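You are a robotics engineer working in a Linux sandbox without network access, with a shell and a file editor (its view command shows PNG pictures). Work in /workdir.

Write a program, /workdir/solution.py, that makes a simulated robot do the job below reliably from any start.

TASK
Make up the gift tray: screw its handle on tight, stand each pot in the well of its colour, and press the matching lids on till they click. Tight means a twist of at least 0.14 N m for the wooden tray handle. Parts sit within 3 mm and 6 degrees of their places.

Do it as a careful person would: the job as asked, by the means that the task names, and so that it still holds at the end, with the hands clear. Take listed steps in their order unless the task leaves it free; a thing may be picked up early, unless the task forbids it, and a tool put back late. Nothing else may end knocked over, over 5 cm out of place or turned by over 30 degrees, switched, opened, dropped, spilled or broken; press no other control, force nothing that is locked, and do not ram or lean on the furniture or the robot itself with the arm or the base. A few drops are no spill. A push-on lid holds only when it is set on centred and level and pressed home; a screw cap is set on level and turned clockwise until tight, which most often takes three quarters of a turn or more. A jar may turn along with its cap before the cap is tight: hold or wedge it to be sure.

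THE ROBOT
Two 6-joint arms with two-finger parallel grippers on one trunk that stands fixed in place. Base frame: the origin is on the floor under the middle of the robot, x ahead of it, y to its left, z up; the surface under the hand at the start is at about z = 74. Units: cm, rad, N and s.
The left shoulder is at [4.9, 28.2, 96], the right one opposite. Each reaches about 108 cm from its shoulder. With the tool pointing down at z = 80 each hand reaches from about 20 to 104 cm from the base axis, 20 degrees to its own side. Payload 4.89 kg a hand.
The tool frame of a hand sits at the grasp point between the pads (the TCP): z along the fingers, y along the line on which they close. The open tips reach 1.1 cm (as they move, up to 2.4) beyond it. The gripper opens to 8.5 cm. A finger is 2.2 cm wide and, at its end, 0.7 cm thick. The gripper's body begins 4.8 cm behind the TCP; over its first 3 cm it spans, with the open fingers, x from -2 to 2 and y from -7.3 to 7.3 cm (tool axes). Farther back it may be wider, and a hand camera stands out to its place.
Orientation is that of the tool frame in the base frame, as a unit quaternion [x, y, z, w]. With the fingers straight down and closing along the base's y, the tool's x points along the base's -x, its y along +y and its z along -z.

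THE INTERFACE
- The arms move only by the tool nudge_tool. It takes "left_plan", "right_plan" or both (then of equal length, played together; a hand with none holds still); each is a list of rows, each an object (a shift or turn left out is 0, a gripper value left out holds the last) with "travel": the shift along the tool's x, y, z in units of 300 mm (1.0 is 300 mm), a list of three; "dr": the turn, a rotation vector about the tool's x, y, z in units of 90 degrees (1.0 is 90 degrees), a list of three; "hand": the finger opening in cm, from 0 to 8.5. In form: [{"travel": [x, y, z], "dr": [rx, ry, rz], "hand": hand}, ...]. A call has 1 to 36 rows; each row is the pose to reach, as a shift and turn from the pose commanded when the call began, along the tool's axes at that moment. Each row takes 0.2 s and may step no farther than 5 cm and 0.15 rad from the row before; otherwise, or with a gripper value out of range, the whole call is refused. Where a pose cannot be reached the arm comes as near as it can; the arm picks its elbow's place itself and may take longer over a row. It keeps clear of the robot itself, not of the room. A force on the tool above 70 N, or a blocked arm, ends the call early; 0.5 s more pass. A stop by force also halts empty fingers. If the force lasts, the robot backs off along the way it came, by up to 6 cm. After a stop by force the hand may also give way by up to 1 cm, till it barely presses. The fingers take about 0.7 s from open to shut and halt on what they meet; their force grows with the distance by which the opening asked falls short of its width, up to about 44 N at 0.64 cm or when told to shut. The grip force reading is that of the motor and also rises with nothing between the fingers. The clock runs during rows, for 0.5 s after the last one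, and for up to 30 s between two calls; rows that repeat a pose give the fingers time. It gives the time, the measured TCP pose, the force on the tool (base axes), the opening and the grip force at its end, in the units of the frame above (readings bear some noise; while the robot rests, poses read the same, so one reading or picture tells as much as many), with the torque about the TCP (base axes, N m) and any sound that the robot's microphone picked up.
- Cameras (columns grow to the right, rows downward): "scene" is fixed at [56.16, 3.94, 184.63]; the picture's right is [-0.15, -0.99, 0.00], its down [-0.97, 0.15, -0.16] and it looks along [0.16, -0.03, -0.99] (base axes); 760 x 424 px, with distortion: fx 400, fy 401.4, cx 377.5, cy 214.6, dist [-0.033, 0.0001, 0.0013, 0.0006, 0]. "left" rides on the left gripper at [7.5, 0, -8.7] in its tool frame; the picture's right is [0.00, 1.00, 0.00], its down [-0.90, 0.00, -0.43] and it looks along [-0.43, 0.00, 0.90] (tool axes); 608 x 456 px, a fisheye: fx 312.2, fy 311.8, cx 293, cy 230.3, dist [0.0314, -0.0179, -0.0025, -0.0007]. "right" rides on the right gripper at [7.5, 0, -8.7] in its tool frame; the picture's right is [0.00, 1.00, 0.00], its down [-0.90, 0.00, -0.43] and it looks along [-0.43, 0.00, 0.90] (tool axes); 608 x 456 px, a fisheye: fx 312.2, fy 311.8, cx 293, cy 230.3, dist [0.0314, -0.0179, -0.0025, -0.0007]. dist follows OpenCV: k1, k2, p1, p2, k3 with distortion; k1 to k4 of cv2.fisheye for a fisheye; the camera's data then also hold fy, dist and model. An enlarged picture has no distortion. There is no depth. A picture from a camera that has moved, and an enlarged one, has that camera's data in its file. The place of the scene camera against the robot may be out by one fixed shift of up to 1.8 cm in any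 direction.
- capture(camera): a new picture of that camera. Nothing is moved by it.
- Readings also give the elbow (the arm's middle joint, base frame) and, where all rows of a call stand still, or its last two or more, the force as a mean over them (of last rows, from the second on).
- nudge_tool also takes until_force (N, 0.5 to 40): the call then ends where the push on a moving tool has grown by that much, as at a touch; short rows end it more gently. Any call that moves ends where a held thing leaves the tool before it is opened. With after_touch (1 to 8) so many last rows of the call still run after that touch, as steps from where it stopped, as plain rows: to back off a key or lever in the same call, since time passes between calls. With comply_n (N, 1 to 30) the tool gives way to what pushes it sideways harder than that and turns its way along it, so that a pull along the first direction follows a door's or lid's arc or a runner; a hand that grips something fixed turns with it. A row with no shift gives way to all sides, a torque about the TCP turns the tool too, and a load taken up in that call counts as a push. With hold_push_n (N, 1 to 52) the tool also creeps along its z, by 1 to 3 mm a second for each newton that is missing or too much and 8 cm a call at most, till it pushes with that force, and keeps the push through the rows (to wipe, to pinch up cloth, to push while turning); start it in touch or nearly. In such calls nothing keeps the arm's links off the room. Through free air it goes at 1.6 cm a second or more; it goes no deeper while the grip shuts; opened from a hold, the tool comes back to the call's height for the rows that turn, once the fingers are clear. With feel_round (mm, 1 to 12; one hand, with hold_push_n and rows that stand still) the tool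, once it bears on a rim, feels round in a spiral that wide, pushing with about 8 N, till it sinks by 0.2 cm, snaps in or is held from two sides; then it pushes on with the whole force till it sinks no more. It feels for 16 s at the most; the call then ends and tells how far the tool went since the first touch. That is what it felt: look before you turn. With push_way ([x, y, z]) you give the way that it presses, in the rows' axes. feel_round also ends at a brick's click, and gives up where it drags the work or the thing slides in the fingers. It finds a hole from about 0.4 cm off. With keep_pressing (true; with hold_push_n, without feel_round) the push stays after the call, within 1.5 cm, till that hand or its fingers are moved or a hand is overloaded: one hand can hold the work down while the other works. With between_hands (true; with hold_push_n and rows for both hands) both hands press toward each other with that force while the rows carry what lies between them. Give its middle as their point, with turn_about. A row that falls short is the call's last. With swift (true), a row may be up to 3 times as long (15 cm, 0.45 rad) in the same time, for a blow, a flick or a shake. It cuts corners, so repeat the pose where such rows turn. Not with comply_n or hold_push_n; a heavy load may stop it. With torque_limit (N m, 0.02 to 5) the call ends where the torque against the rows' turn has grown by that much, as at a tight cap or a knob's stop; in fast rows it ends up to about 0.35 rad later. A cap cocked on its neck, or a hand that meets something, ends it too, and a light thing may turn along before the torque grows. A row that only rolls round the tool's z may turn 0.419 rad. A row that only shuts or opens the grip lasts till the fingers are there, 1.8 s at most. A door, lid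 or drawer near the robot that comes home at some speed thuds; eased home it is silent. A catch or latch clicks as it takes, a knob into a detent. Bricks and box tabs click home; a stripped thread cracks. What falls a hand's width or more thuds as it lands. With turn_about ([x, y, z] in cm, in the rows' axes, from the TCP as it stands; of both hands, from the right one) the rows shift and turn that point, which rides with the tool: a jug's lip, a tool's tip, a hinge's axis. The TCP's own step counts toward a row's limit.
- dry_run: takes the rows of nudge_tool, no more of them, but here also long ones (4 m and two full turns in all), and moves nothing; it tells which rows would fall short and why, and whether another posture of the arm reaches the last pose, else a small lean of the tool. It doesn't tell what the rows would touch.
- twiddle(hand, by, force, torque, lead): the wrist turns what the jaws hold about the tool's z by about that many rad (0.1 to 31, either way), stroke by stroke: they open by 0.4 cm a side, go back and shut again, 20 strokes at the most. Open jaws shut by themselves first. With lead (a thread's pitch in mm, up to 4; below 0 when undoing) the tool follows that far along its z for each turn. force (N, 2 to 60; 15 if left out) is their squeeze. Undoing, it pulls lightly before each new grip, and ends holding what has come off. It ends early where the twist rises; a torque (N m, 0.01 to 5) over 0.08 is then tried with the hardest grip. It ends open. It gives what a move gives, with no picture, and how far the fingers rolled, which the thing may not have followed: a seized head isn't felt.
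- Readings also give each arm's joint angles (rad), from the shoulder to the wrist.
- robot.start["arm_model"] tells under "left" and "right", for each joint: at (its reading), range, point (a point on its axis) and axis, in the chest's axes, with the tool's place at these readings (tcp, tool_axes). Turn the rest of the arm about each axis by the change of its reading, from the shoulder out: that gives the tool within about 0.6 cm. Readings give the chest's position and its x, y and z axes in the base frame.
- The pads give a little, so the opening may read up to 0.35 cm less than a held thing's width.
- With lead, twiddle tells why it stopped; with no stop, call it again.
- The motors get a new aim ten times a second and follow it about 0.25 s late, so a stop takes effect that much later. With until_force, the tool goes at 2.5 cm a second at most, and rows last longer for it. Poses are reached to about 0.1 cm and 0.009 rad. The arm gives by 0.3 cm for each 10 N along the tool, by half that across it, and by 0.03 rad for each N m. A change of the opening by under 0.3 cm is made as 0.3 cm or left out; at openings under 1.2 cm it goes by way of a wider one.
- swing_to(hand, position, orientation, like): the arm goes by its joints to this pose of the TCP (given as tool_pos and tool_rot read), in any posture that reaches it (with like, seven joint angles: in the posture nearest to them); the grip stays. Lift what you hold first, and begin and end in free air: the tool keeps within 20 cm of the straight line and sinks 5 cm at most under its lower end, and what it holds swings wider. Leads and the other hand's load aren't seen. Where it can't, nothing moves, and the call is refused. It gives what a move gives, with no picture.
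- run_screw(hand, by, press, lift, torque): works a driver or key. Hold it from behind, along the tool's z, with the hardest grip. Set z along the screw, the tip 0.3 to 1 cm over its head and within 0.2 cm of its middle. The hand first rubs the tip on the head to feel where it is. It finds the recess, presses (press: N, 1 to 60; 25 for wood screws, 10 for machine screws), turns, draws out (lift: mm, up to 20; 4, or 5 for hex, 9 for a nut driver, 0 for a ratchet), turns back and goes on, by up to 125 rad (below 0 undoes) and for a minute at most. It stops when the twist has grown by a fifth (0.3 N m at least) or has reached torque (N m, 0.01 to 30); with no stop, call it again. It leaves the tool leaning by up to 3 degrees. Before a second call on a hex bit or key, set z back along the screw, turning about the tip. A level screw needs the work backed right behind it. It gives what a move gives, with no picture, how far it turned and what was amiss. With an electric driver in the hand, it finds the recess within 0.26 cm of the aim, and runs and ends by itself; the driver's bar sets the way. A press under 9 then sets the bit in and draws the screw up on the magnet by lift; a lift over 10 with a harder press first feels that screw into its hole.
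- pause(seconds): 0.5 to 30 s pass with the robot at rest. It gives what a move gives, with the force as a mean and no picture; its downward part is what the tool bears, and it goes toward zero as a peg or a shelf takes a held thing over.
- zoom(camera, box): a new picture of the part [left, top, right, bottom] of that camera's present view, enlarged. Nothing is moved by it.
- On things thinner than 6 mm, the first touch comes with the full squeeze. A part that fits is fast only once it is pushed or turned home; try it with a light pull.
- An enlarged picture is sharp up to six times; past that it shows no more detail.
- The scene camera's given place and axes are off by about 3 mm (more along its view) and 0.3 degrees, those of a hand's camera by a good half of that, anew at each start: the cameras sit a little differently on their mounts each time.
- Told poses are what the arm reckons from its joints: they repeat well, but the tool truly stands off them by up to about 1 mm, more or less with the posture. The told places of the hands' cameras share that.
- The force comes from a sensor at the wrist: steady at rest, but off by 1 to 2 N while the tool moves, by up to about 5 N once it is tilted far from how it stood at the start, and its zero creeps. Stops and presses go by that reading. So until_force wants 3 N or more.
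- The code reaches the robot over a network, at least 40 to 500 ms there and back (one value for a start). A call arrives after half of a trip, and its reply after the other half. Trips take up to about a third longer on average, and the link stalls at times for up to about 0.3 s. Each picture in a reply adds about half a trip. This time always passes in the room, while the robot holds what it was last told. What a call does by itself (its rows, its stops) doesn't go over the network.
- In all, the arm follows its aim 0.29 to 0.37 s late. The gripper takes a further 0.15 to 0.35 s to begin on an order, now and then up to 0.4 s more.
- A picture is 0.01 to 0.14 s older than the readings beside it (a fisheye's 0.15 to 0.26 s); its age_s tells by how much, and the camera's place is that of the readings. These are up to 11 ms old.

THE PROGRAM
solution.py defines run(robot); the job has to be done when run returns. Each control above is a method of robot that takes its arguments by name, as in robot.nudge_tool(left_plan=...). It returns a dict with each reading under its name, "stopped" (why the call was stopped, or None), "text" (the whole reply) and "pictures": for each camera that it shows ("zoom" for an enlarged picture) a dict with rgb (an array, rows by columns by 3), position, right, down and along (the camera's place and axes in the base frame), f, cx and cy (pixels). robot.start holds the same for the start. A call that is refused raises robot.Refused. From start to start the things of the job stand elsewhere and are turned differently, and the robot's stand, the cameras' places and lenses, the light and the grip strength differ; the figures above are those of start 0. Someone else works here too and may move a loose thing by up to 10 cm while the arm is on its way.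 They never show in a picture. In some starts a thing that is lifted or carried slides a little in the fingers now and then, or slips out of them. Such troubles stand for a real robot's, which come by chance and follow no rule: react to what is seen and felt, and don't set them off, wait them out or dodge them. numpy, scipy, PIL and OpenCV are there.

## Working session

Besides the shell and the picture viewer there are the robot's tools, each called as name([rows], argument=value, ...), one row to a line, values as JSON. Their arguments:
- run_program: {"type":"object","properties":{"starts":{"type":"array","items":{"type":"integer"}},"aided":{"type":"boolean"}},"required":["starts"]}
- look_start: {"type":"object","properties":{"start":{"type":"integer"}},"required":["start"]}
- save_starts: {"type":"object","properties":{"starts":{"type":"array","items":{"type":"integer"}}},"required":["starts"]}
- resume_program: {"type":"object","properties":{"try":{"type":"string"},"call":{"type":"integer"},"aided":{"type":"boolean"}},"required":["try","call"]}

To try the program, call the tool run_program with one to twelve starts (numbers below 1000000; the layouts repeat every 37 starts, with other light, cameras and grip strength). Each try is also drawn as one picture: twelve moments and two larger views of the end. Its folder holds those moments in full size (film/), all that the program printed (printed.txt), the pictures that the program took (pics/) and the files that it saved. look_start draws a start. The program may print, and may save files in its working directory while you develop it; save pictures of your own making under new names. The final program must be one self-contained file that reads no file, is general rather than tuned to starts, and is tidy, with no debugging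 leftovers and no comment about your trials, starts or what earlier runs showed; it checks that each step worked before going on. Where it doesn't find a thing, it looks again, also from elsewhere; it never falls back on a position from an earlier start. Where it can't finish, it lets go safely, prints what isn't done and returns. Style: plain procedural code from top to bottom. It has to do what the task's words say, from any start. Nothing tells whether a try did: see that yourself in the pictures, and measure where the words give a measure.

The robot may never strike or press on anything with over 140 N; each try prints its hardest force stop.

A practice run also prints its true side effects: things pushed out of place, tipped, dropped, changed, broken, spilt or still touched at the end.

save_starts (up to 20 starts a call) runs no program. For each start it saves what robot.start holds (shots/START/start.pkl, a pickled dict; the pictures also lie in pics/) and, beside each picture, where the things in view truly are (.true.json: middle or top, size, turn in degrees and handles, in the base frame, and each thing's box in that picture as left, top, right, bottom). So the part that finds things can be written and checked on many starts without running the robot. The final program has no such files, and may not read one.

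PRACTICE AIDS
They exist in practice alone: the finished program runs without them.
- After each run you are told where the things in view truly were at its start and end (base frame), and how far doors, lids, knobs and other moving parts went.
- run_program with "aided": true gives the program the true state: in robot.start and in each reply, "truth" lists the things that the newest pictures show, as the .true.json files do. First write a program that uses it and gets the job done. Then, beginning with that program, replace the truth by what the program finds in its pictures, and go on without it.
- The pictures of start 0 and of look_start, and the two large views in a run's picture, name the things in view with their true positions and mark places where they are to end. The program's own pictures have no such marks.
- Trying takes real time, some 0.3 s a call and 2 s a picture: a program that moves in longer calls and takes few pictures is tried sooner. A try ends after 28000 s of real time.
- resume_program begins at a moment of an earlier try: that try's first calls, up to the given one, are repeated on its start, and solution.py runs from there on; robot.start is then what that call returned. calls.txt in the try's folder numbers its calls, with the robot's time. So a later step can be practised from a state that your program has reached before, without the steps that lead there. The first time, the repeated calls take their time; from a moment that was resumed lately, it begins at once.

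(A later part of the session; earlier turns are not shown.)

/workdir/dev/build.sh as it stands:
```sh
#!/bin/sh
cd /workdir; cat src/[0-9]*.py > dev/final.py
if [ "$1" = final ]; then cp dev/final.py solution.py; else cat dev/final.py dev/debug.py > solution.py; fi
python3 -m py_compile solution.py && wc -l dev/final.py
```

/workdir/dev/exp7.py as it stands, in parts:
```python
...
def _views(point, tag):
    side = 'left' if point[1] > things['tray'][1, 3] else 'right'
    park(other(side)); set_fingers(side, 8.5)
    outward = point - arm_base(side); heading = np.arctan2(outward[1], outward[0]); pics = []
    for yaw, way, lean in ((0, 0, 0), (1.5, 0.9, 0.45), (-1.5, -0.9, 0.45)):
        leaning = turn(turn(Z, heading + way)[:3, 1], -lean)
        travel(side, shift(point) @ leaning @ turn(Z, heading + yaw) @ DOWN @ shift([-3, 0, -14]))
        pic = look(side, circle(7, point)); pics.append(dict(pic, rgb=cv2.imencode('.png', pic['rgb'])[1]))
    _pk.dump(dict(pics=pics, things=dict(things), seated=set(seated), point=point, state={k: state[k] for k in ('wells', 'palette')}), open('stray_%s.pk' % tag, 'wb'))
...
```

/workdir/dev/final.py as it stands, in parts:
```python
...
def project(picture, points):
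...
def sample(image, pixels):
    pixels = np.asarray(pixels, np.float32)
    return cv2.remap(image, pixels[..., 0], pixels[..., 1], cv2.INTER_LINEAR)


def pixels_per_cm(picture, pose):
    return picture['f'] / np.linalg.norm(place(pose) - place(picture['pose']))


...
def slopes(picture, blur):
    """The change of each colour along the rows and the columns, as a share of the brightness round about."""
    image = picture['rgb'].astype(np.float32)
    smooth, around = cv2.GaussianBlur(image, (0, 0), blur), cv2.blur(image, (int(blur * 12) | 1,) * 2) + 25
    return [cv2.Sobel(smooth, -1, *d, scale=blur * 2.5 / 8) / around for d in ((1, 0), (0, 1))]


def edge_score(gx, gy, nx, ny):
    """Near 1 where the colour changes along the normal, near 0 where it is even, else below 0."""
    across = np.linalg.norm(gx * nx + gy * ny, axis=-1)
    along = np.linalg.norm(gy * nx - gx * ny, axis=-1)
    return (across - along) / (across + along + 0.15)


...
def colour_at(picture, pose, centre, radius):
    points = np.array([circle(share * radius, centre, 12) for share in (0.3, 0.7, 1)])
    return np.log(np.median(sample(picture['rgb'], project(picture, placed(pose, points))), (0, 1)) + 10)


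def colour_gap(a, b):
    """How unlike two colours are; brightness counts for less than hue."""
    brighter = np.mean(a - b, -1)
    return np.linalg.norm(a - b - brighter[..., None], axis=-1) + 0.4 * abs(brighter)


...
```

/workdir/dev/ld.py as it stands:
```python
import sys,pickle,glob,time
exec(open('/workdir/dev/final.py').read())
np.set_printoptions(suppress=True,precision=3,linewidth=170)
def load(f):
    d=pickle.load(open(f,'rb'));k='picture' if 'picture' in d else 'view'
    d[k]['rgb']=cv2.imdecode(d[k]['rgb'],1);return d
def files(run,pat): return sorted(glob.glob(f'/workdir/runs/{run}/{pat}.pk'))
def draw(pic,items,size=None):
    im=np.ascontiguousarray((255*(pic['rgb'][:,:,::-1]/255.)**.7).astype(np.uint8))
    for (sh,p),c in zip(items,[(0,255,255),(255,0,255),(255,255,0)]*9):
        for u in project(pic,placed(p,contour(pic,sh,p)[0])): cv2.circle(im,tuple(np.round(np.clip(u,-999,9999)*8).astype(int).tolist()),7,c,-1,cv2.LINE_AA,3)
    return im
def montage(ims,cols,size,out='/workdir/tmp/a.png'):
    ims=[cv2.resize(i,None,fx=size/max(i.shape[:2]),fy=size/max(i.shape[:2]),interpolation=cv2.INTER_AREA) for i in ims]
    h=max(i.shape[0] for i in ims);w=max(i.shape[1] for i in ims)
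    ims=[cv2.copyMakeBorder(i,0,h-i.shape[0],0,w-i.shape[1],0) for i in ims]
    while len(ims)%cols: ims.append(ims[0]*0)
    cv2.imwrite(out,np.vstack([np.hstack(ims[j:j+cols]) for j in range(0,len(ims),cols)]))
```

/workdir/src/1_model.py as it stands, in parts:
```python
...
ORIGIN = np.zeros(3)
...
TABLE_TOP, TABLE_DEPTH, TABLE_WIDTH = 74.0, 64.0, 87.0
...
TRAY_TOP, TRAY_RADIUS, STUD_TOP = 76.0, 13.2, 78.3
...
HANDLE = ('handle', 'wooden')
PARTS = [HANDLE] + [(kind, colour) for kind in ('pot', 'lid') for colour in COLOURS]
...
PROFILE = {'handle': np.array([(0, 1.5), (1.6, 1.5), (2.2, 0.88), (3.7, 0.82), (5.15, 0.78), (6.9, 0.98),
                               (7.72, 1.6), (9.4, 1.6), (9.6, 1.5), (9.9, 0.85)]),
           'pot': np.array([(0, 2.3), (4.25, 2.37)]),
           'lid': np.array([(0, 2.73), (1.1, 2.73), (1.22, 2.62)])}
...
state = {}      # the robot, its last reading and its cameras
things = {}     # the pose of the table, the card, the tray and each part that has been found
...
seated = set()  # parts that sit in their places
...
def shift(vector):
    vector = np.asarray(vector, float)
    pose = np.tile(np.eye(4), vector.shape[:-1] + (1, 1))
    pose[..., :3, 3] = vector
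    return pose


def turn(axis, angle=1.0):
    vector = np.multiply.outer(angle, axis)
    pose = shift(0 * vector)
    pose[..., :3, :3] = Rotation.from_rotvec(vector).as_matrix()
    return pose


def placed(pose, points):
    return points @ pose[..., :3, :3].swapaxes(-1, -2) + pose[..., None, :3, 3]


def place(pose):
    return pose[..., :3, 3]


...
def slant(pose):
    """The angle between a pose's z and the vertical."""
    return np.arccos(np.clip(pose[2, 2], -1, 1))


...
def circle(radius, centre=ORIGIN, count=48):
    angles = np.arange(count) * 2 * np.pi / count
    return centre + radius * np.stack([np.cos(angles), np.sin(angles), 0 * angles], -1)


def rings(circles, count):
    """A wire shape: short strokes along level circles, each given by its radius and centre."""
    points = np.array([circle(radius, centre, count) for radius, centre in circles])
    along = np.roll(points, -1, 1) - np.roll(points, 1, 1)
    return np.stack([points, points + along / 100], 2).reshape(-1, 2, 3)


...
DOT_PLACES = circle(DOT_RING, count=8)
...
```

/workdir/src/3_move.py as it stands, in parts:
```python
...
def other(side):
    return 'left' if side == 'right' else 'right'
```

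View /workdir/tmp/a.png

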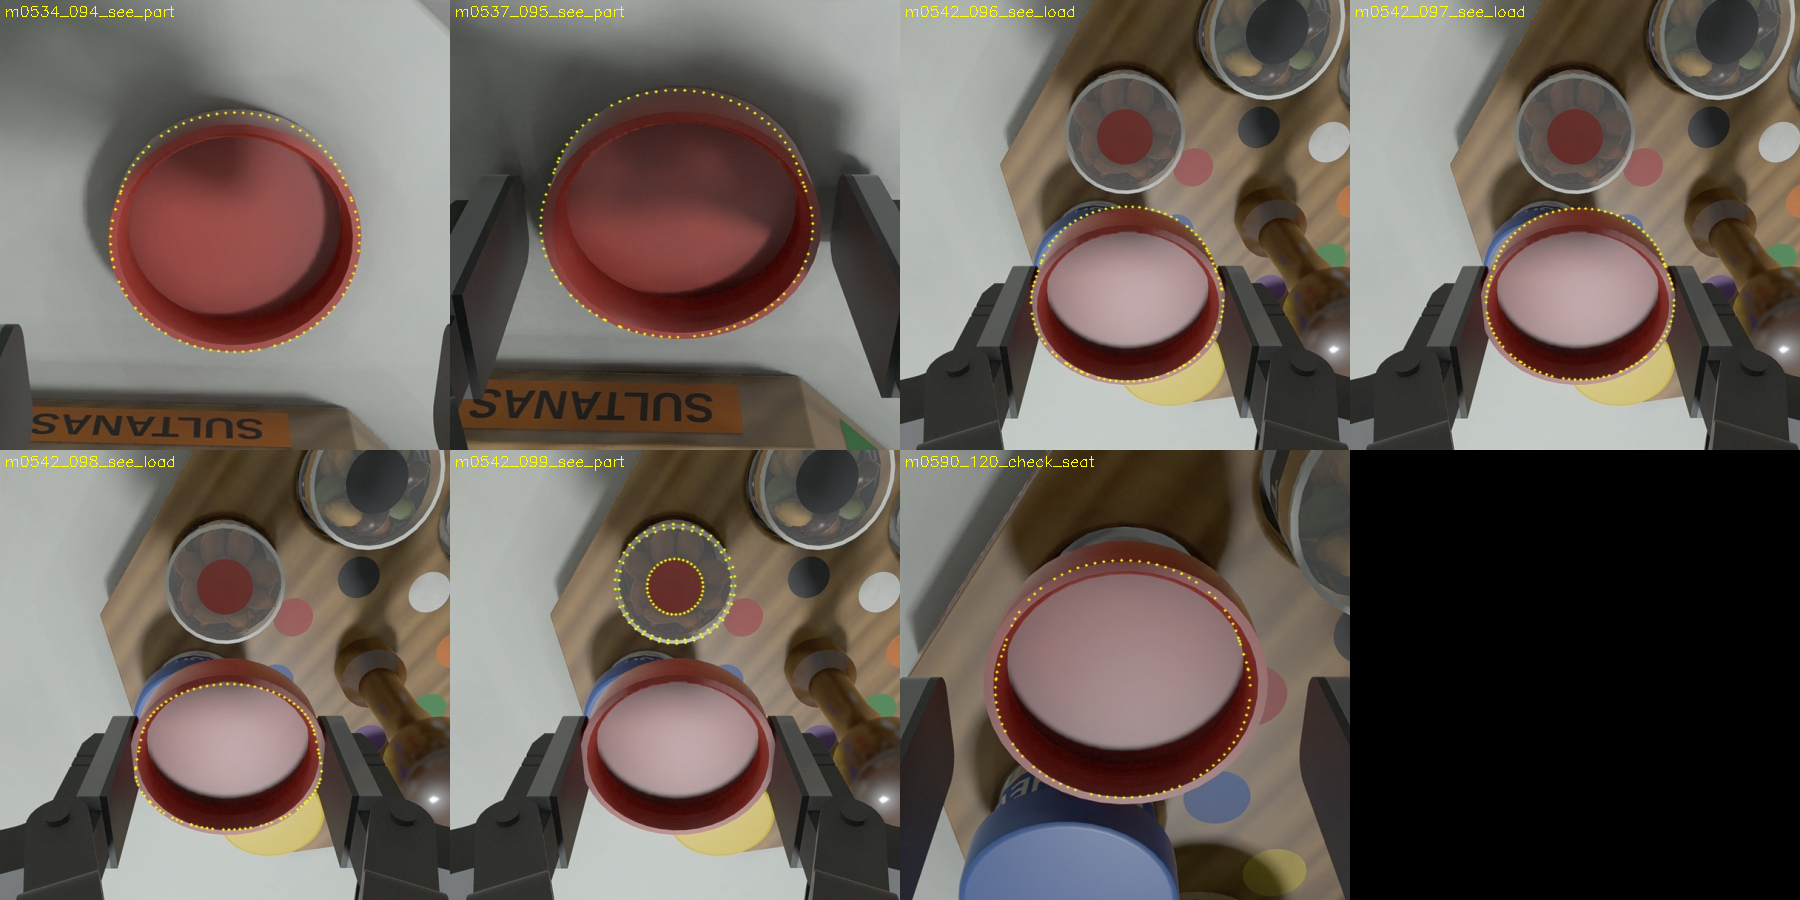

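```bash
cd /workdir; cat > dev/stray.py <<'EOF'
NEVER = np.nan
def arcs(rows):
    """Strokes along circles, for a camera that lies toward x. A row holds a height, a radius and, for the near and
    the far half, from where it shows: from above (1), from below (-1), from anywhere (0) or never (nan)."""
    strokes = rings([(radius, height * Z) for height, radius, _, _ in rows], 22)
    shows = np.where(circle(1, count=22)[:, 0] > 0, *np.array(rows).T[2:, :, None]).ravel()
    return strokes[~np.isnan(shows)], shows[~np.isnan(shows)]

def flanks(kind):
    heights = np.arange(0.2, PROFILE[kind][-1, 0] - 0.1, 0.4)[:, None] + [0, 0.006]
    radii = np.interp(heights, *PROFILE[kind].T)
    strokes = np.vstack([np.stack([0.14 * radii, side * 0.99 * radii, heights], -1) for side in (1, -1)])
    return strokes, np.zeros(len(strokes))

BL,BH=1.5,2.9
def models():
    global CREASES,PAINT,EDGES
    CREASES = {'handle': [(0, 1.5, 0, -1), (1.6, 1.5, NEVER, 1), (7.72, 1.6, NEVER, -1), (9.5, 1.55, NEVER, 1)],
           'pot': [(0, 2.2, -1, -1), (BL, 2.33, 0, NEVER), (BH, 2.35, 0, NEVER), (4.25, 2.37, 0, 1), (4.25, 2.22, 1, 1), (4.25, 1.105, 1, 1)],
           'lid': [(0, 2.73, 0, -1), (0, 2.55, -1, -1), (0.95, 2.4, NEVER, -1), (1.15, 2.7, 0, 1)]}
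    PAINT = {'handle': arcs([(h, 0.4, 0, NEVER) for h in (0.8, 4.5, 8.5)]),
         'pot': arcs([(BL + 0.25, 2.33, 0, NEVER), (BH - 0.25, 2.35, 0, NEVER), (4.25, 0.7, 1, 1)]),
         'lid': arcs([(0.6, 2.2, 0, 0), (0.6, 1.2, 0, NEVER)])}
    EDGES = {kind: [np.concatenate(both) for both in zip(arcs(CREASES[kind]), flanks(kind))] for kind in PROFILE}
models()

def standing(kind, middles, axes, toward):
    """The poses of a part with its middle there and its z along these axes, turned so that its x points toward a way."""
    across = np.cross(axes, toward)
    across /= np.linalg.norm(across, axis=-1, keepdims=True) + 1e-9
    poses = shift(middles - axes * PROFILE[kind][-1, 0] / 2)
    poses[..., :3, :3] = np.stack([np.cross(across, axes), across, axes], -1)
    return poses

def likeness(picture, maps, kind, middles, axes, detail=False):
    """How well each of these guesses agrees with a picture's edges and with the part's colour."""
    gx, gy, paint = maps
    toward = place(picture['pose']) - middles
    poses, above = standing(kind, middles, axes, toward), np.sum(toward * axes, -1, keepdims=True)
    strokes, shows = EDGES[kind]
    starts, ends = [project(picture, placed(poses, strokes[:, k])).astype(np.float32) for k in (0, 1)]
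    length = np.linalg.norm(ends - starts, axis=-1) + 1e-9
    dx, dy = np.moveaxis((ends - starts) / length[..., None], -1, 0)[..., None]
    edges = np.average(edge_score(sample(gx, starts), sample(gy, starts), dy, -dx), 1, length * (shows * above >= 0))
    strokes, shows = PAINT[kind]
    colour = np.average(sample(paint, project(picture, placed(poses, strokes[:, 0]))), 1, shows * above >= 0)
    if detail: return edges, colour
    return edges * (0.4 + colour)

def fit_stray(pictures, part, point, tint, span=9, count=40000):
    kind = part[0]
    random = np.random.default_rng(0)
    length, radius = PROFILE[kind][-1, 0], PROFILE[kind][:, 1].max()
    tilts = np.where(random.random(count) < 0.4, np.arccos(random.uniform(-1, 1, count)), random.choice(RESTS[kind], count))
    axes = (turn(Z, random.uniform(0, 2 * np.pi, count)) @ turn(Y, tilts))[:, :3, 2]
    middles = point + random.uniform(-span, span, (count, 3))
    floors = np.where(np.linalg.norm((middles - place(things['tray']))[:, :2], axis=1) < 14, random.uniform(TABLE_TOP, TRAY_TOP + (3 if kind == 'lid' else 0.3), count), TABLE_TOP)
    middles[:, 2] = floors + length / 2 * abs(np.cos(tilts)) + radius * np.sin(tilts)
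    known = [placed(things[other], PROFILE[other[0]][-1, 0] / 2 * Z)[0] for other in PARTS if other in things and other != part]
    known = cKDTree(known + [ORIGIN])
    paints = [np.exp(-(colour_gap(np.log(cv2.GaussianBlur(picture['rgb'].astype(np.float32), (0, 0), 2) + 10), tint) / 0.4) ** 2).astype(np.float32) for picture in pictures]
    middles, axes = middles[None], axes[None]
    for step, keep in zip(np.geomspace(0.4, 0.02, 12), np.geomspace(400, 5, 12).astype(int)):
        scores = 0
        for picture, paint in zip(pictures, paints):
            blur = max(1.2, 0.6 * step * pixels_per_cm(picture, shift(point)))
            maps = [*slopes(picture, blur), cv2.GaussianBlur(paint, (0, 0), blur)]
            chunks = zip(*[np.array_split(values.reshape(-1, 3), middles.size // 5000 + 1) for values in (middles, axes)])
            scores += np.concatenate([likeness(picture, maps, kind, *chunk) for chunk in chunks]) / len(pictures)
        scores = scores.reshape(middles.shape[:2]) - (known.query(middles)[0] < 1.5)
        columns = np.argsort(-scores.max(0))[:keep]
        best = scores.argmax(0)[columns], columns
        middle, axis, score = middles[best], axes[best], scores[best]
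        noise = random.normal(0, 0.6 * step, (2, 5000 // keep if keep > 25 else 200, keep, 3))
        noise[:, 0] = 0
        middles, axes = middle + noise[0], axis + noise[1] / 2.5
        axes /= np.linalg.norm(axes, axis=-1, keepdims=True)
        axes[1::6] *= -1
    state['dbg'] = (middle, axis, score, [likeness(p, [*slopes(p, 1.2), q], kind, middle[:1], axis[:1], True) for p, q in zip(pictures, paints)])
    return standing(kind, middle[0], axis[0], X + Z / 100), score[0]
RESTS = {'handle': [1.559], 'pot': [0, 1.52, 1.52, 1.52], 'lid': [0, np.pi]}
EOF
cat > dev/st1.py <<'EOF'
exec(open('/workdir/dev/ld.py').read()); exec(open('/workdir/dev/stray.py').read())
def load_stray(f):
    d=pickle.load(open(f,'rb'))
    for p in d['pics']: p['rgb']=cv2.imdecode(p['rgb'],1)
    things.clear(); things.update(d['things']); seated.clear(); seated.update(d['seated']); state.update(d['state'])
    return d
def truth_of(d,part):
    for p in d['pics']:
        t=[t for t in p.get('truth',[]) if (part[1] in t['name'] and ('lid' in t['name'])==(part[0]=='lid') if part!=HANDLE else 'handle' in t['name'])]
        if t: return t[0]
def show(pic,kind,pose,margin=4.5):
    im=np.ascontiguousarray((255*(pic['rgb'][:,:,::-1]/255.)**.7).astype(np.uint8))
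    ax=pose[:3,2]; mid=place(pose)+ax*PROFILE[kind][-1,0]/2; tw=place(pic['pose'])-mid
    P=standing(kind,mid,ax,tw); s,sh=EDGES[kind]
    c=project(pic,mid); k=450/(2*(margin+2*(kind=='handle'))*pixels_per_cm(pic,pose))
    im=cv2.warpAffine(im,np.array([[k,0,225-k*c[0]],[0,k,225-k*c[1]]]),(450,450),flags=cv2.INTER_CUBIC)
    for u in project(pic,placed(P,s[sh*(tw@ax)>=0,0])): cv2.circle(im,tuple(np.round(((u-c)*k+225)*8).astype(int).tolist()),12,(0,255,255),-1,cv2.LINE_AA,3)
    return im
def tint_of(d,part):
    # from the dots seen in these pictures, as calibration would give it
    cs=[]
    for p in d['pics']:
        for k in range(8):
            u=project(p,placed(things['tray'],DOT_PLACES[k]))[0]
            if np.all(u>20) and np.all(u<np.array(p['rgb'].shape[1::-1])-20):
                cs.append(colour_at(p,things['tray'],DOT_PLACES[k],.6)-state['palette'][k])
    off=np.median(cs,0) if cs else 0
    return state['palette'][state['wells'][part[1]]]+off
if __name__=='__main__':
    ims=[]
    for f in sys.argv[1:]:
        d=load_stray(f); part=tuple(f[:-3].split('_')[-2:]); t=truth_of(d,part); t0=time.time()
        pose,score=fit_stray(d['pics'],part,d['point'],tint_of(d,part))
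        mid=state['dbg'][0][0]
        print(f.split('/')[1],part,'score %.2f'%score,'err',np.round(mid-t['centre'],2),'tilt %.0f/%s'%(np.degrees(slant(pose)),t['tilt']),np.round(np.ravel(state['dbg'][3]),2),'%.0fs'%(time.time()-t0),flush=True)
        ims+=[show(p,part[0],pose) for p in d['pics']]
    montage(ims,6,330)
EOF
python3 dev/st1.py runs/018_start*/stray_pot*.pk
```

```text
018_start6 ('pot', 'blue') score 0.57 err [0.03 0.11 0.05] tilt 1/0 [0.64 0.51 0.59 0.61 0.54 0.6 ] 5s
018_start6 ('pot', 'green') score 0.32 err [-0.02  0.06  0.05] tilt 54/53 [0.29 0.51 0.43 0.62 0.29 0.52] 5s
018_start6 ('pot', 'orange') score 0.56 err [0.12 0.09 0.  ] tilt 1/0 [0.61 0.57 0.54 0.6  0.55 0.63] 5s
018_start6 ('pot', 'purple') score 0.33 err [0.   0.01 0.12] tilt 88/87 [0.29 0.64 0.45 0.51 0.29 0.56] 5s
018_start6 ('pot', 'red') score 0.57 err [ 0.05  0.01 -0.02] tilt 1/0 [0.66 0.47 0.58 0.63 0.53 0.6 ] 5s
018_start6 ('pot', 'white') score 0.39 err [1.02 1.53 0.22] tilt 96/87 [0.58 0.78 0.24 0.61 0.22 0.71] 5s
018_start9 ('pot', 'black') score 0.56 err [0.13 0.11 0.04] tilt 33/33 [0.52 0.72 0.45 0.67 0.51 0.8 ] 5s
018_start9 ('pot', 'blue') score 0.57 err [ 0.03  0.16 -0.02] tilt 1/0 [0.69 0.49 0.61 0.5  0.55 0.58] 5s
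018_start9 ('pot', 'orange') score 0.52 err [ 0.01  0.1  -0.01] tilt 1/0 [0.64 0.46 0.52 0.43 0.56 0.62] 5s
018_start9 ('pot', 'red') score 0.53 err [-0.02  0.1  -0.05] tilt 1/0 [0.63 0.47 0.61 0.52 0.54 0.47] 5s
018_start9 ('pot', 'white') score 0.42 err [-0.    0.36  0.02] tilt 89/87 [0.36 0.93 0.39 0.92 0.21 0.95] 5s
018_start9 ('pot', 'yellow') score 0.25 err [-0.06  0.09  0.06] tilt 87/87 [0.33 0.34 0.46 0.23 0.29 0.37] 5s
```

View /workdir/tmp/a.png

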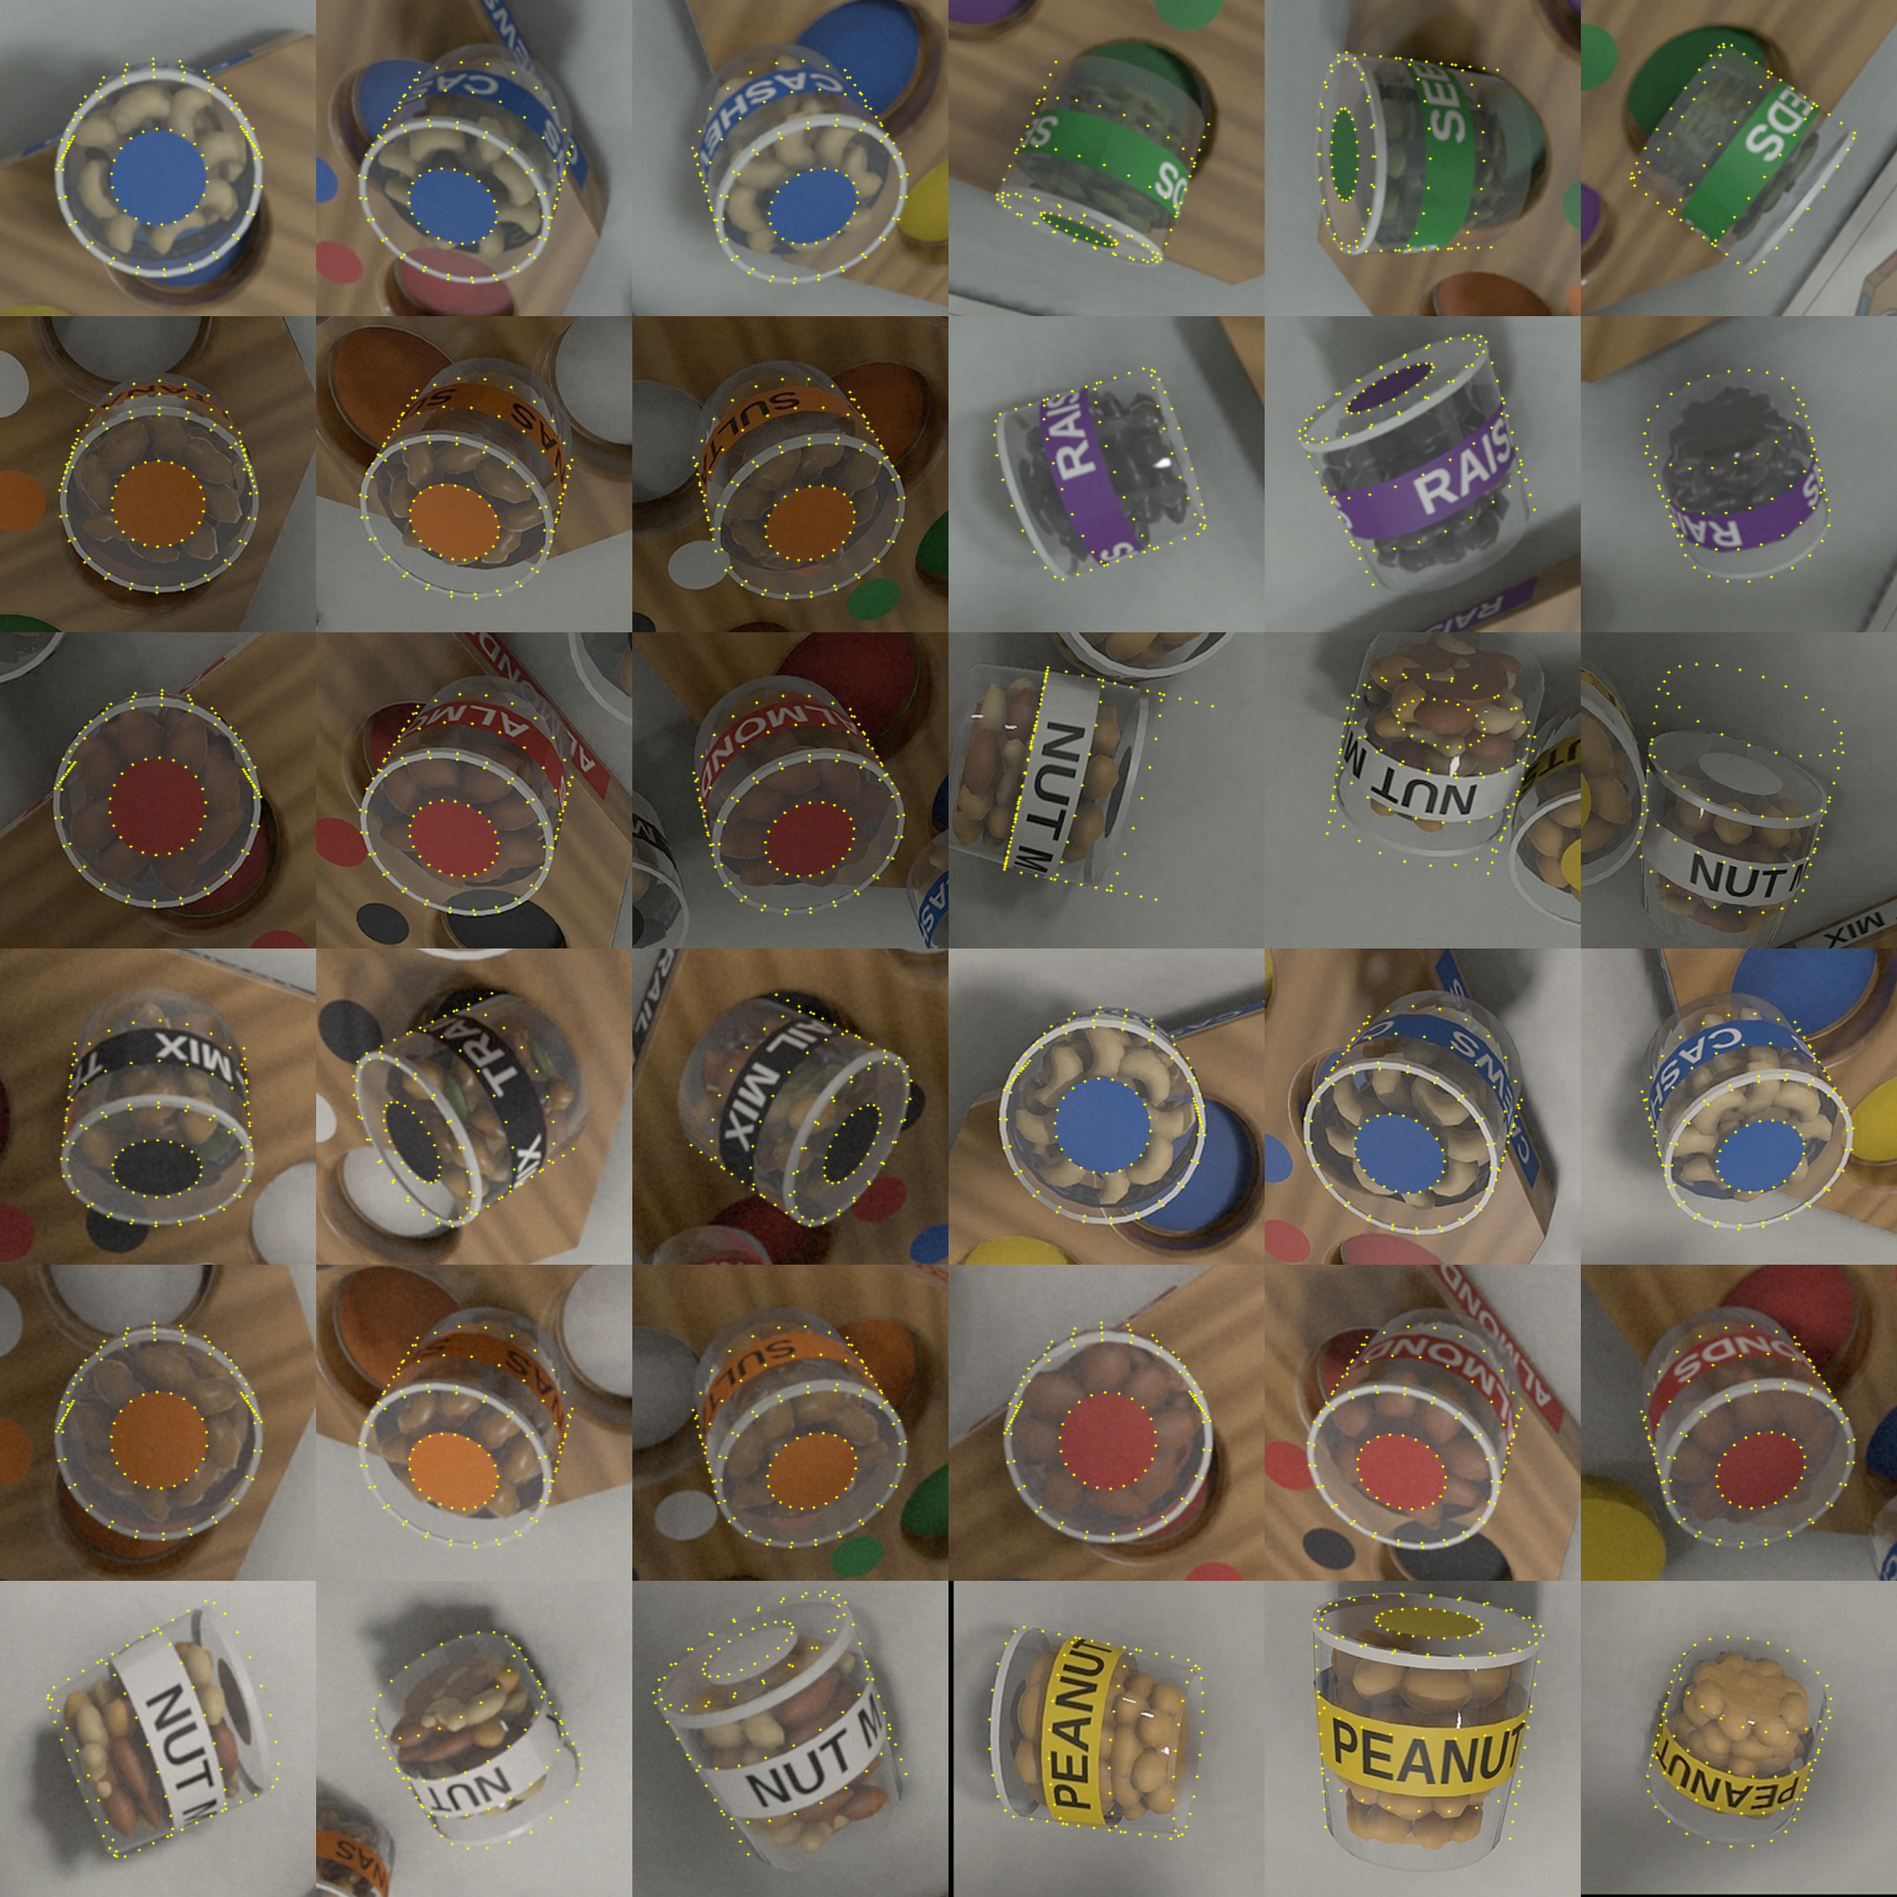

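```bash
cd /workdir; cat > dev/st2.py <<'EOF'
__name__='x'
exec(open('/workdir/dev/st1.py').read())
H=np.arange(-0.4,4.7,0.025); R=np.arange(1.8,2.9,0.025)
kind=sys.argv[1]
if kind=='lid': H=np.arange(-0.4,1.7,0.0125); R=np.arange(2.0,3.1,0.0125)
acc={}
for f in sys.argv[2:]:
    d=load_stray(f); part=tuple(f[:-3].split('_')[-2:]); t=truth_of(d,part)
    pose,score=fit_stray(d['pics'],part,d['point'],tint_of(d,part)); mid,ax=state['dbg'][0][0],state['dbg'][1][0]
    if np.linalg.norm(mid-t['centre'])>0.3: continue
    for p in d['pics']:
        tw=place(p['pose'])-mid; P=standing(kind,mid,ax,tw); gx,gy=slopes(p,1.2)
        for half in (0,1):
            ph=np.linspace(-1.5,1.5,25)+half*np.pi
            pts=np.stack(np.broadcast_arrays(R[None,:,None]*np.cos(ph),R[None,:,None]*np.sin(ph),H[:,None,None]),-1).reshape(-1,25,3)
            tg=np.stack([-np.sin(ph),np.cos(ph),0*ph],-1)*.01
            a=project(p,placed(P,pts)).astype(np.float32);b=project(p,placed(P,pts+tg)).astype(np.float32);L=np.linalg.norm(b-a,axis=-1);dx,dy=np.moveaxis((b-a)/L[...,None],-1,0)[...,None]
            e=np.average(edge_score(sample(gx,a),sample(gy,a),dy,-dx),1,L).reshape(len(H),len(R))
            acc.setdefault((half,int(np.sign(tw@ax))),[]).append(e)
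ims=[]
for k in sorted(acc):
    m=np.mean(acc[k],0); pk=np.argwhere((m==maximum_filter(m,5))&(m>.15))
    print(k,len(acc[k]),[(round(H[i],2),round(R[j],2),round(float(m[i,j]),2)) for i,j in pk])
    ims.append(cv2.applyColorMap(np.clip(m[::-1]*350,0,255).astype(np.uint8),cv2.COLORMAP_JET))
cv2.imwrite('tmp/a.png',cv2.resize(np.hstack(ims),None,fx=4,fy=4))
EOF
python3 dev/st2.py pot runs/018_start*/stray_pot*.pk | sed 's/np.float64//g'
```

```text
(0, -1) 5 [((-0.05), (2.05), 0.28), ((-0.02), (1.8), 0.3), ((1.25), (2.67), 0.19), ((1.48), (2.45), 0.2), ((1.75), (2.17), 0.5), ((3.05), (2.3), 0.56), ((3.3), (2.05), 0.35), ((3.35), (2.87), 0.2), ((3.4), (2.47), 0.15), ((3.43), (1.8), 0.29), ((3.6), (1.85), 0.32), ((3.98), (2.47), 0.49), ((4.0), (2.82), 0.29), ((4.03), (2.27), 0.51), ((4.05), (2.67), 0.3), ((4.25), (2.27), 0.51), ((4.3), (2.0), 0.43), ((4.68), (1.87), 0.19)]
(0, 1) 25 [((-0.07), (1.8), 0.24), ((-0.05), (1.87), 0.24), ((0.1), (2.12), 0.4), ((0.28), (1.85), 0.24), ((0.6), (1.97), 0.24), ((0.7), (2.05), 0.25), ((0.93), (2.2), 0.25), ((1.2), (2.22), 0.24), ((1.78), (2.3), 0.47), ((2.93), (1.82), 0.18), ((3.05), (2.35), 0.49), ((3.6), (2.35), 0.27), ((4.0), (2.22), 0.59), ((4.05), (2.37), 0.68), ((4.23), (2.22), 0.71), ((4.25), (2.4), 0.66), ((4.43), (2.35), 0.53)]
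(1, -1) 5 [((-0.3), (1.8), 0.18), ((-0.05), (1.8), 0.25), ((-0.02), (2.07), 0.29), ((0.3), (1.8), 0.24), ((0.3), (2.27), 0.18), ((0.35), (2.37), 0.17), ((0.35), (2.62), 0.18), ((0.4), (2.77), 0.18), ((0.45), (1.92), 0.18), ((0.58), (2.0), 0.16), ((0.58), (2.12), 0.15), ((1.65), (2.22), 0.22), ((3.98), (2.3), 0.15), ((4.03), (1.85), 0.15), ((4.33), (1.9), 0.2), ((4.4), (2.25), 0.15), ((4.45), (2.55), 0.17)]
(1, 1) 25 [((3.13), (2.37), 0.36), ((3.23), (2.0), 0.17), ((3.53), (2.27), 0.2), ((3.73), (1.85), 0.19), ((4.0), (2.45), 0.55), ((4.23), (2.4), 0.66), ((4.25), (2.22), 0.63), ((4.43), (2.2), 0.51)]
```

View /workdir/tmp/a.png

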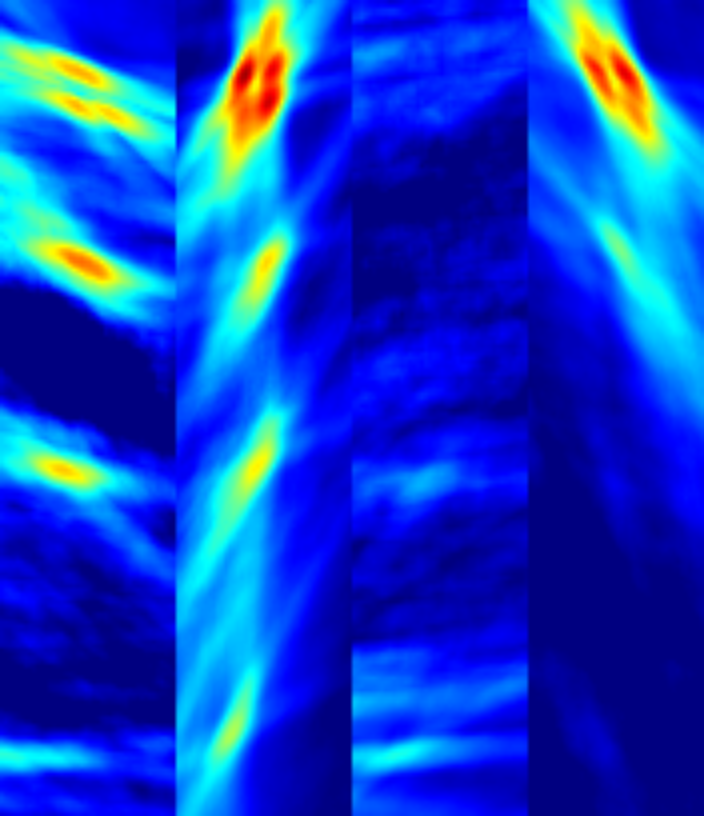

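```bash
cd /workdir; sed -i "s/'pot': np.array(\[(0, 2.3), (4.25, 2.37)\])/'pot': np.array([(0, 2.1), (4.25, 2.37)])/" src/1_model.py; dev/build.sh >/dev/null
python3 - <<'EOF'
s=open('/workdir/dev/stray.py').read()
s=s.replace("BL,BH=1.5,2.9","BL,BH=1.76,3.05")
s=s.replace("[(0, 2.2, -1, -1), (BL, 2.33, 0, NEVER), (BH, 2.35, 0, NEVER), (4.25, 2.37, 0, 1),","[(0, 2.1, 0, -1), (BL, 2.25, 0, NEVER), (BH, 2.33, 0, NEVER), (4.03, 2.37, 0, NEVER), (4.25, 2.38, 0, 1),")
s=s.replace("""    poses, above = standing(kind, middles, axes, toward), np.sum(toward * axes, -1, keepdims=True)
""","""    poses = standing(kind, middles, axes, toward)
    above = np.sum(toward * axes, -1, keepdims=True) / np.linalg.norm(toward, axis=-1, keepdims=True)
""")
s=s.replace("length * (shows * above >= 0))","length * np.clip((shows == 0) + 2 * shows * above, 0, 1))")
s=s.replace("return edges * (0.4 + colour)","return edges * np.minimum(0.3 + 2 * colour, 1)")
open('/workdir/dev/stray.py','w').write(s)
s=open('/workdir/dev/st1.py').read()
s=s.replace("""        ims+=[show""","""        if NEG:
            neg=[]
            for o in PARTS:
                if o!=part and o[0]==part[0] and np.linalg.norm(place(things.get(o,np.eye(4)))[:2]-d['point'][:2])>16 and len(neg)<NEG:
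                    save=things[part]; things[part]=pose; neg.append((o[1],round(float(fit_stray(d['pics'],o,d['point'],tint_of(d,o))[1]),2))); things[part]=save
            print('      absent:',neg)
        ims+=[show""").replace("    ims=[]\n","    ims=[]; import os; NEG=int(os.environ.get('NEG',0))\n")
open('/workdir/dev/st1.py','w').write(s)
EOF
NEG=8 python3 dev/st1.py runs/018_start6/stray_pot*.pk > tmp/o1 & NEG=8 python3 dev/st1.py runs/018_start9/stray_pot*.pk >tmp/o2; wait; cat tmp/o1 tmp/o2
```

```text
018_start6 ('pot', 'blue') score 0.61 err [0.06 0.13 0.03] tilt 1/0 [0.64 0.51 0.62 0.65 0.56 0.65] 6s
      absent: [('purple', 0.18), ('yellow', 0.19), ('red', 0.25), ('white', 0.25), ('orange', 0.2), ('green', 0.18)]
018_start6 ('pot', 'green') score 0.46 err [ 0.02  0.12 -0.02] tilt 54/53 [0.42 0.58 0.47 0.67 0.5  0.49] 6s
      absent: [('yellow', 0.18), ('blue', 0.09), ('red', 0.2), ('black', 0.22), ('white', 0.26)]
018_start6 ('pot', 'orange') score 0.57 err [ 0.11  0.08 -0.01] tilt 1/0 [0.57 0.57 0.56 0.66 0.58 0.71] 7s
      absent: [('purple', 0.13), ('yellow', 0.2), ('blue', 0.1), ('red', 0.18), ('black', 0.3), ('green', 0.15)]
018_start6 ('pot', 'purple') score 0.47 err [0.06 0.06 0.02] tilt 88/87 [0.51 0.61 0.54 0.58 0.35 0.48] 6s
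      absent: [('yellow', 0.15), ('blue', 0.09), ('red', 0.21), ('black', 0.25), ('white', 0.25), ('orange', 0.17), ('green', 0.17)]
018_start6 ('pot', 'red') score 0.62 err [ 0.03  0.01 -0.04] tilt 1/0 [0.66 0.46 0.6  0.72 0.59 0.63] 6s
      absent: [('purple', 0.21), ('yellow', 0.13), ('white', 0.31), ('orange', 0.18)]
018_start6 ('pot', 'white') score 0.41 err [ 0.02  0.07 -0.13] tilt 87/87 [0.46 0.73 0.29 0.79 0.48 0.82] 6s
      absent: [('purple', 0.17), ('blue', 0.11), ('red', 0.21), ('black', 0.27), ('orange', 0.2), ('green', 0.13)]
018_start9 ('pot', 'black') score 0.57 err [0.08 0.14 0.04] tilt 34/33 [0.56 0.77 0.56 0.74 0.59 0.84] 6s
      absent: [('yellow', 0.11), ('white', 0.29), ('orange', 0.13), ('green', 0.14)]
018_start9 ('pot', 'blue') score 0.63 err [ 0.03  0.16 -0.03] tilt 0/0 [0.67 0.49 0.63 0.51 0.59 0.67] 6s
      absent: [('purple', 0.16), ('red', 0.22), ('black', 0.3), ('white', 0.26), ('orange', 0.18), ('green', 0.13)]
018_start9 ('pot', 'orange') score 0.59 err [ 0.03  0.11 -0.03] tilt 1/0 [0.63 0.46 0.55 0.49 0.59 0.7 ] 7s
      absent: [('purple', 0.11), ('yellow', 0.16), ('blue', 0.09), ('red', 0.17), ('green', 0.15)]
018_start9 ('pot', 'red') score 0.60 err [ 0.03  0.1  -0.07] tilt 1/0 [0.63 0.47 0.62 0.55 0.55 0.49] 6s
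      absent: [('yellow', 0.23), ('black', 0.26), ('white', 0.24), ('orange', 0.18), ('green', 0.12)]
018_start9 ('pot', 'white') score 0.42 err [-0.02  0.23  0.06] tilt 88/87 [0.43 0.93 0.38 0.93 0.46 0.95] 6s
      absent: [('purple', 0.11), ('yellow', 0.09), ('blue', 0.08), ('red', 0.13), ('green', 0.12)]
018_start9 ('pot', 'yellow') score 0.46 err [-0.01  0.09 -0.03] tilt 87/87 [0.54 0.43 0.55 0.35 0.33 0.33] 6s
      absent: [('purple', 0.18), ('blue', 0.22), ('red', 0.17), ('black', 0.21), ('white', 0.23), ('orange', 0.19), ('green', 0.12)]
```

```bash
cd /workdir; sed -i 's/shift(\[-3, 0, -14\])/shift([-2, 0, -17])/; s/look(side, circle(7, point))/look(side, circle(10, point))/' dev/exp7.py; dev/build.sh; (echo "FORCE_MODE=('lid','purple')"; cat dev/exp7.py) >> solution.py
```

```text
1073 dev/final.py
```

run_program(starts=[5,10], aided=true)

```text
start 5: the program ran to its end; ended at 922 s after 400 calls; force stops 0; side effects: none; picture: runs/019_start5/film.png
truly, at the start (base frame, cm): wooden gift tray middle [80.5, -1.5, 75.7], turned -90.0 degrees; red band pot middle [90.1, 28.7, 76.1], turned 69.0 degrees; blue band pot middle [61.9, 11.4, 76.1], turned 10.0 degrees; yellow band pot middle [73.2, 24.5, 76.1], turned -41.0 degrees; purple band pot middle [67.9, 36.1, 76.1], turned -88.0 degrees; green band pot middle [61.9, 19.9, 76.1], turned 135.0 degrees; orange band pot middle [65.6, 28.3, 76.1], turned -179.0 degrees; white band pot middle [93.5, 19.1, 76.1], turned -158.0 degrees; black band pot middle [80.7, 15.8, 76.1], turned 138.0 degrees; red pot lid middle [65.5, -29.1, 74.6], turned 62.0 degrees; blue pot lid middle [90.9, -28.7, 74.6], turned -134.0 degrees; yellow pot lid middle [82.2, -18.7, 74.6], turned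 165.0 degrees; purple pot lid middle [92.3, -19.5, 74.6], turned -144.0 degrees; green pot lid middle [62.5, -8.9, 74.6], turned -133.0 degrees; orange pot lid middle [76.9, -33.3, 74.6], turned -172.0 degrees; white pot lid middle [61.7, -38.7, 74.6], turned 102.0 degrees
truly, at the end (base frame, cm):

start 10: the program ran to its end; ended at 919 s after 401 calls; force stops 0; side effects: none; picture: runs/019_start10/film.png
truly, at the start (base frame, cm): wooden gift tray middle [84.0, 5.6, 75.7], turned -175.0 degrees; red band pot middle [65.1, 3.3, 76.1], turned -95.0 degrees; blue band pot middle [74.4, 33.4, 76.1], turned 67.0 degrees; yellow band pot middle [65.8, 23.4, 76.1], turned -180.0 degrees; purple band pot middle [64.2, 40.5, 76.1], turned 5.0 degrees; green band pot middle [74.2, 41.7, 76.1], turned -173.0 degrees; orange band pot middle [89.7, 38.4, 76.1], turned -11.0 degrees; white band pot middle [86.2, 24.7, 76.1], turned 127.0 degrees; black band pot middle [93.8, 25.9, 76.1], turned 5.0 degrees; red pot lid middle [65.2, -23.6, 74.6], turned 166.0 degrees; blue pot lid middle [85.2, -16.4, 74.6], turned -165.0 degrees; yellow pot lid middle [74.1, -15.9, 74.6], turned -17.0 degrees; purple pot lid middle [75.2, -23.7, 74.6], turned -176.0 degrees; green pot lid middle [63.2, -12.5, 74.6], turned -97.0 degrees; orange pot lid middle [93.9, -16.5, 74.6], turned 27.0 degrees; white pot lid middle [82.3, -31.7, 74.6], turned -102.0 degrees
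truly, at the end (base frame, cm):
```

```bash
cd /workdir; ls runs/019_start*/stray*; grep -h "DROPPED\|failed\|TROUBLE" runs/019_start*/log.txt | sed "s/'size'[^]]*\], //; s/'box'.*//" | cut -c1-220; python3 dev/st1.py runs/019_start5/stray_lid*.pk
```

```text
runs/019_start10/stray_lid_black.pk
runs/019_start10/stray_lid_blue.pk
runs/019_start10/stray_lid_green.pk
runs/019_start10/stray_lid_orange.pk
runs/019_start10/stray_lid_purple.pk
runs/019_start10/stray_lid_red.pk
runs/019_start10/stray_lid_yellow.pk
runs/019_start5/stray_lid_black.pk
runs/019_start5/stray_lid_blue.pk
runs/019_start5/stray_lid_orange.pk
runs/019_start5/stray_lid_purple.pk
runs/019_start5/stray_lid_red.pk
runs/019_start5/stray_lid_white.pk
runs/019_start5/stray_lid_yellow.pk
DROPPED lid purple 15.2 0 [{'name': 'purple pot lid', 'centre': [73.8, -6.6, 74.6], 'yaw': -165.0, 'tilt': 0, 'foot_top_z': [74.0, 75.2]}]
DROPPED lid yellow 14.2 0 [{'name': 'yellow pot lid', 'centre': [70.2, 4.6, 75.8], 'yaw': 40.0, 'tilt': 28, 'foot_top_z': [73.5, 78.1]}]
DROPPED lid blue 13.2 0 [{'name': 'blue pot lid', 'centre': [73.9, 14.6, 75.9], 'yaw': -122.0, 'tilt': 31, 'foot_top_z': [73.8, 78.1]}]
DROPPED lid red 12.3 0 []
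DROPPED lid black 11.4 0 []
failed there is no room to set down the white lid
DROPPED lid orange 9.4 0 []
DROPPED lid green 10 0.39 []
DROPPED lid purple 15.2 0 [{'name': 'purple pot lid', 'centre': [91.2, -13.0, 74.6], 'yaw': -150.0, 'tilt': 0, 'foot_top_z': [74.0, 75.2]}]
DROPPED lid yellow 14.2 0 [{'name': 'yellow pot lid', 'centre': [79.9, -15.2, 75.8], 'yaw': 169.0, 'tilt': 30, 'foot_top_z': [73.7, 78.0]}]
DROPPED lid blue 13.2 0 []
DROPPED lid red 12.3 0 []
DROPPED lid black 11.4 0 []
DROPPED lid white 10.5 0 []
DROPPED lid orange 9.4 0 []
TROUBLE #393 in pick_up RuntimeError('the fingers met something above the green lid')
failed the fingers met something above the green lidTraceback (most recent call last):
  File "/workdir/dev/st1.py", line 35, in <module>
    print(f.split('/')[1],part,'score %.2f'%score,'err',np.round(mid-t['centre'],2),'tilt %.0f/%s'%(np.degrees(slant(pose)),t['tilt']),np.round(np.ravel(state['dbg'][3]),2),'%.0fs'%(time.time()-t0),flush=True)
                                                                     ~^^^^^^^^^^
TypeError: 'NoneType' object is not subscriptable
```

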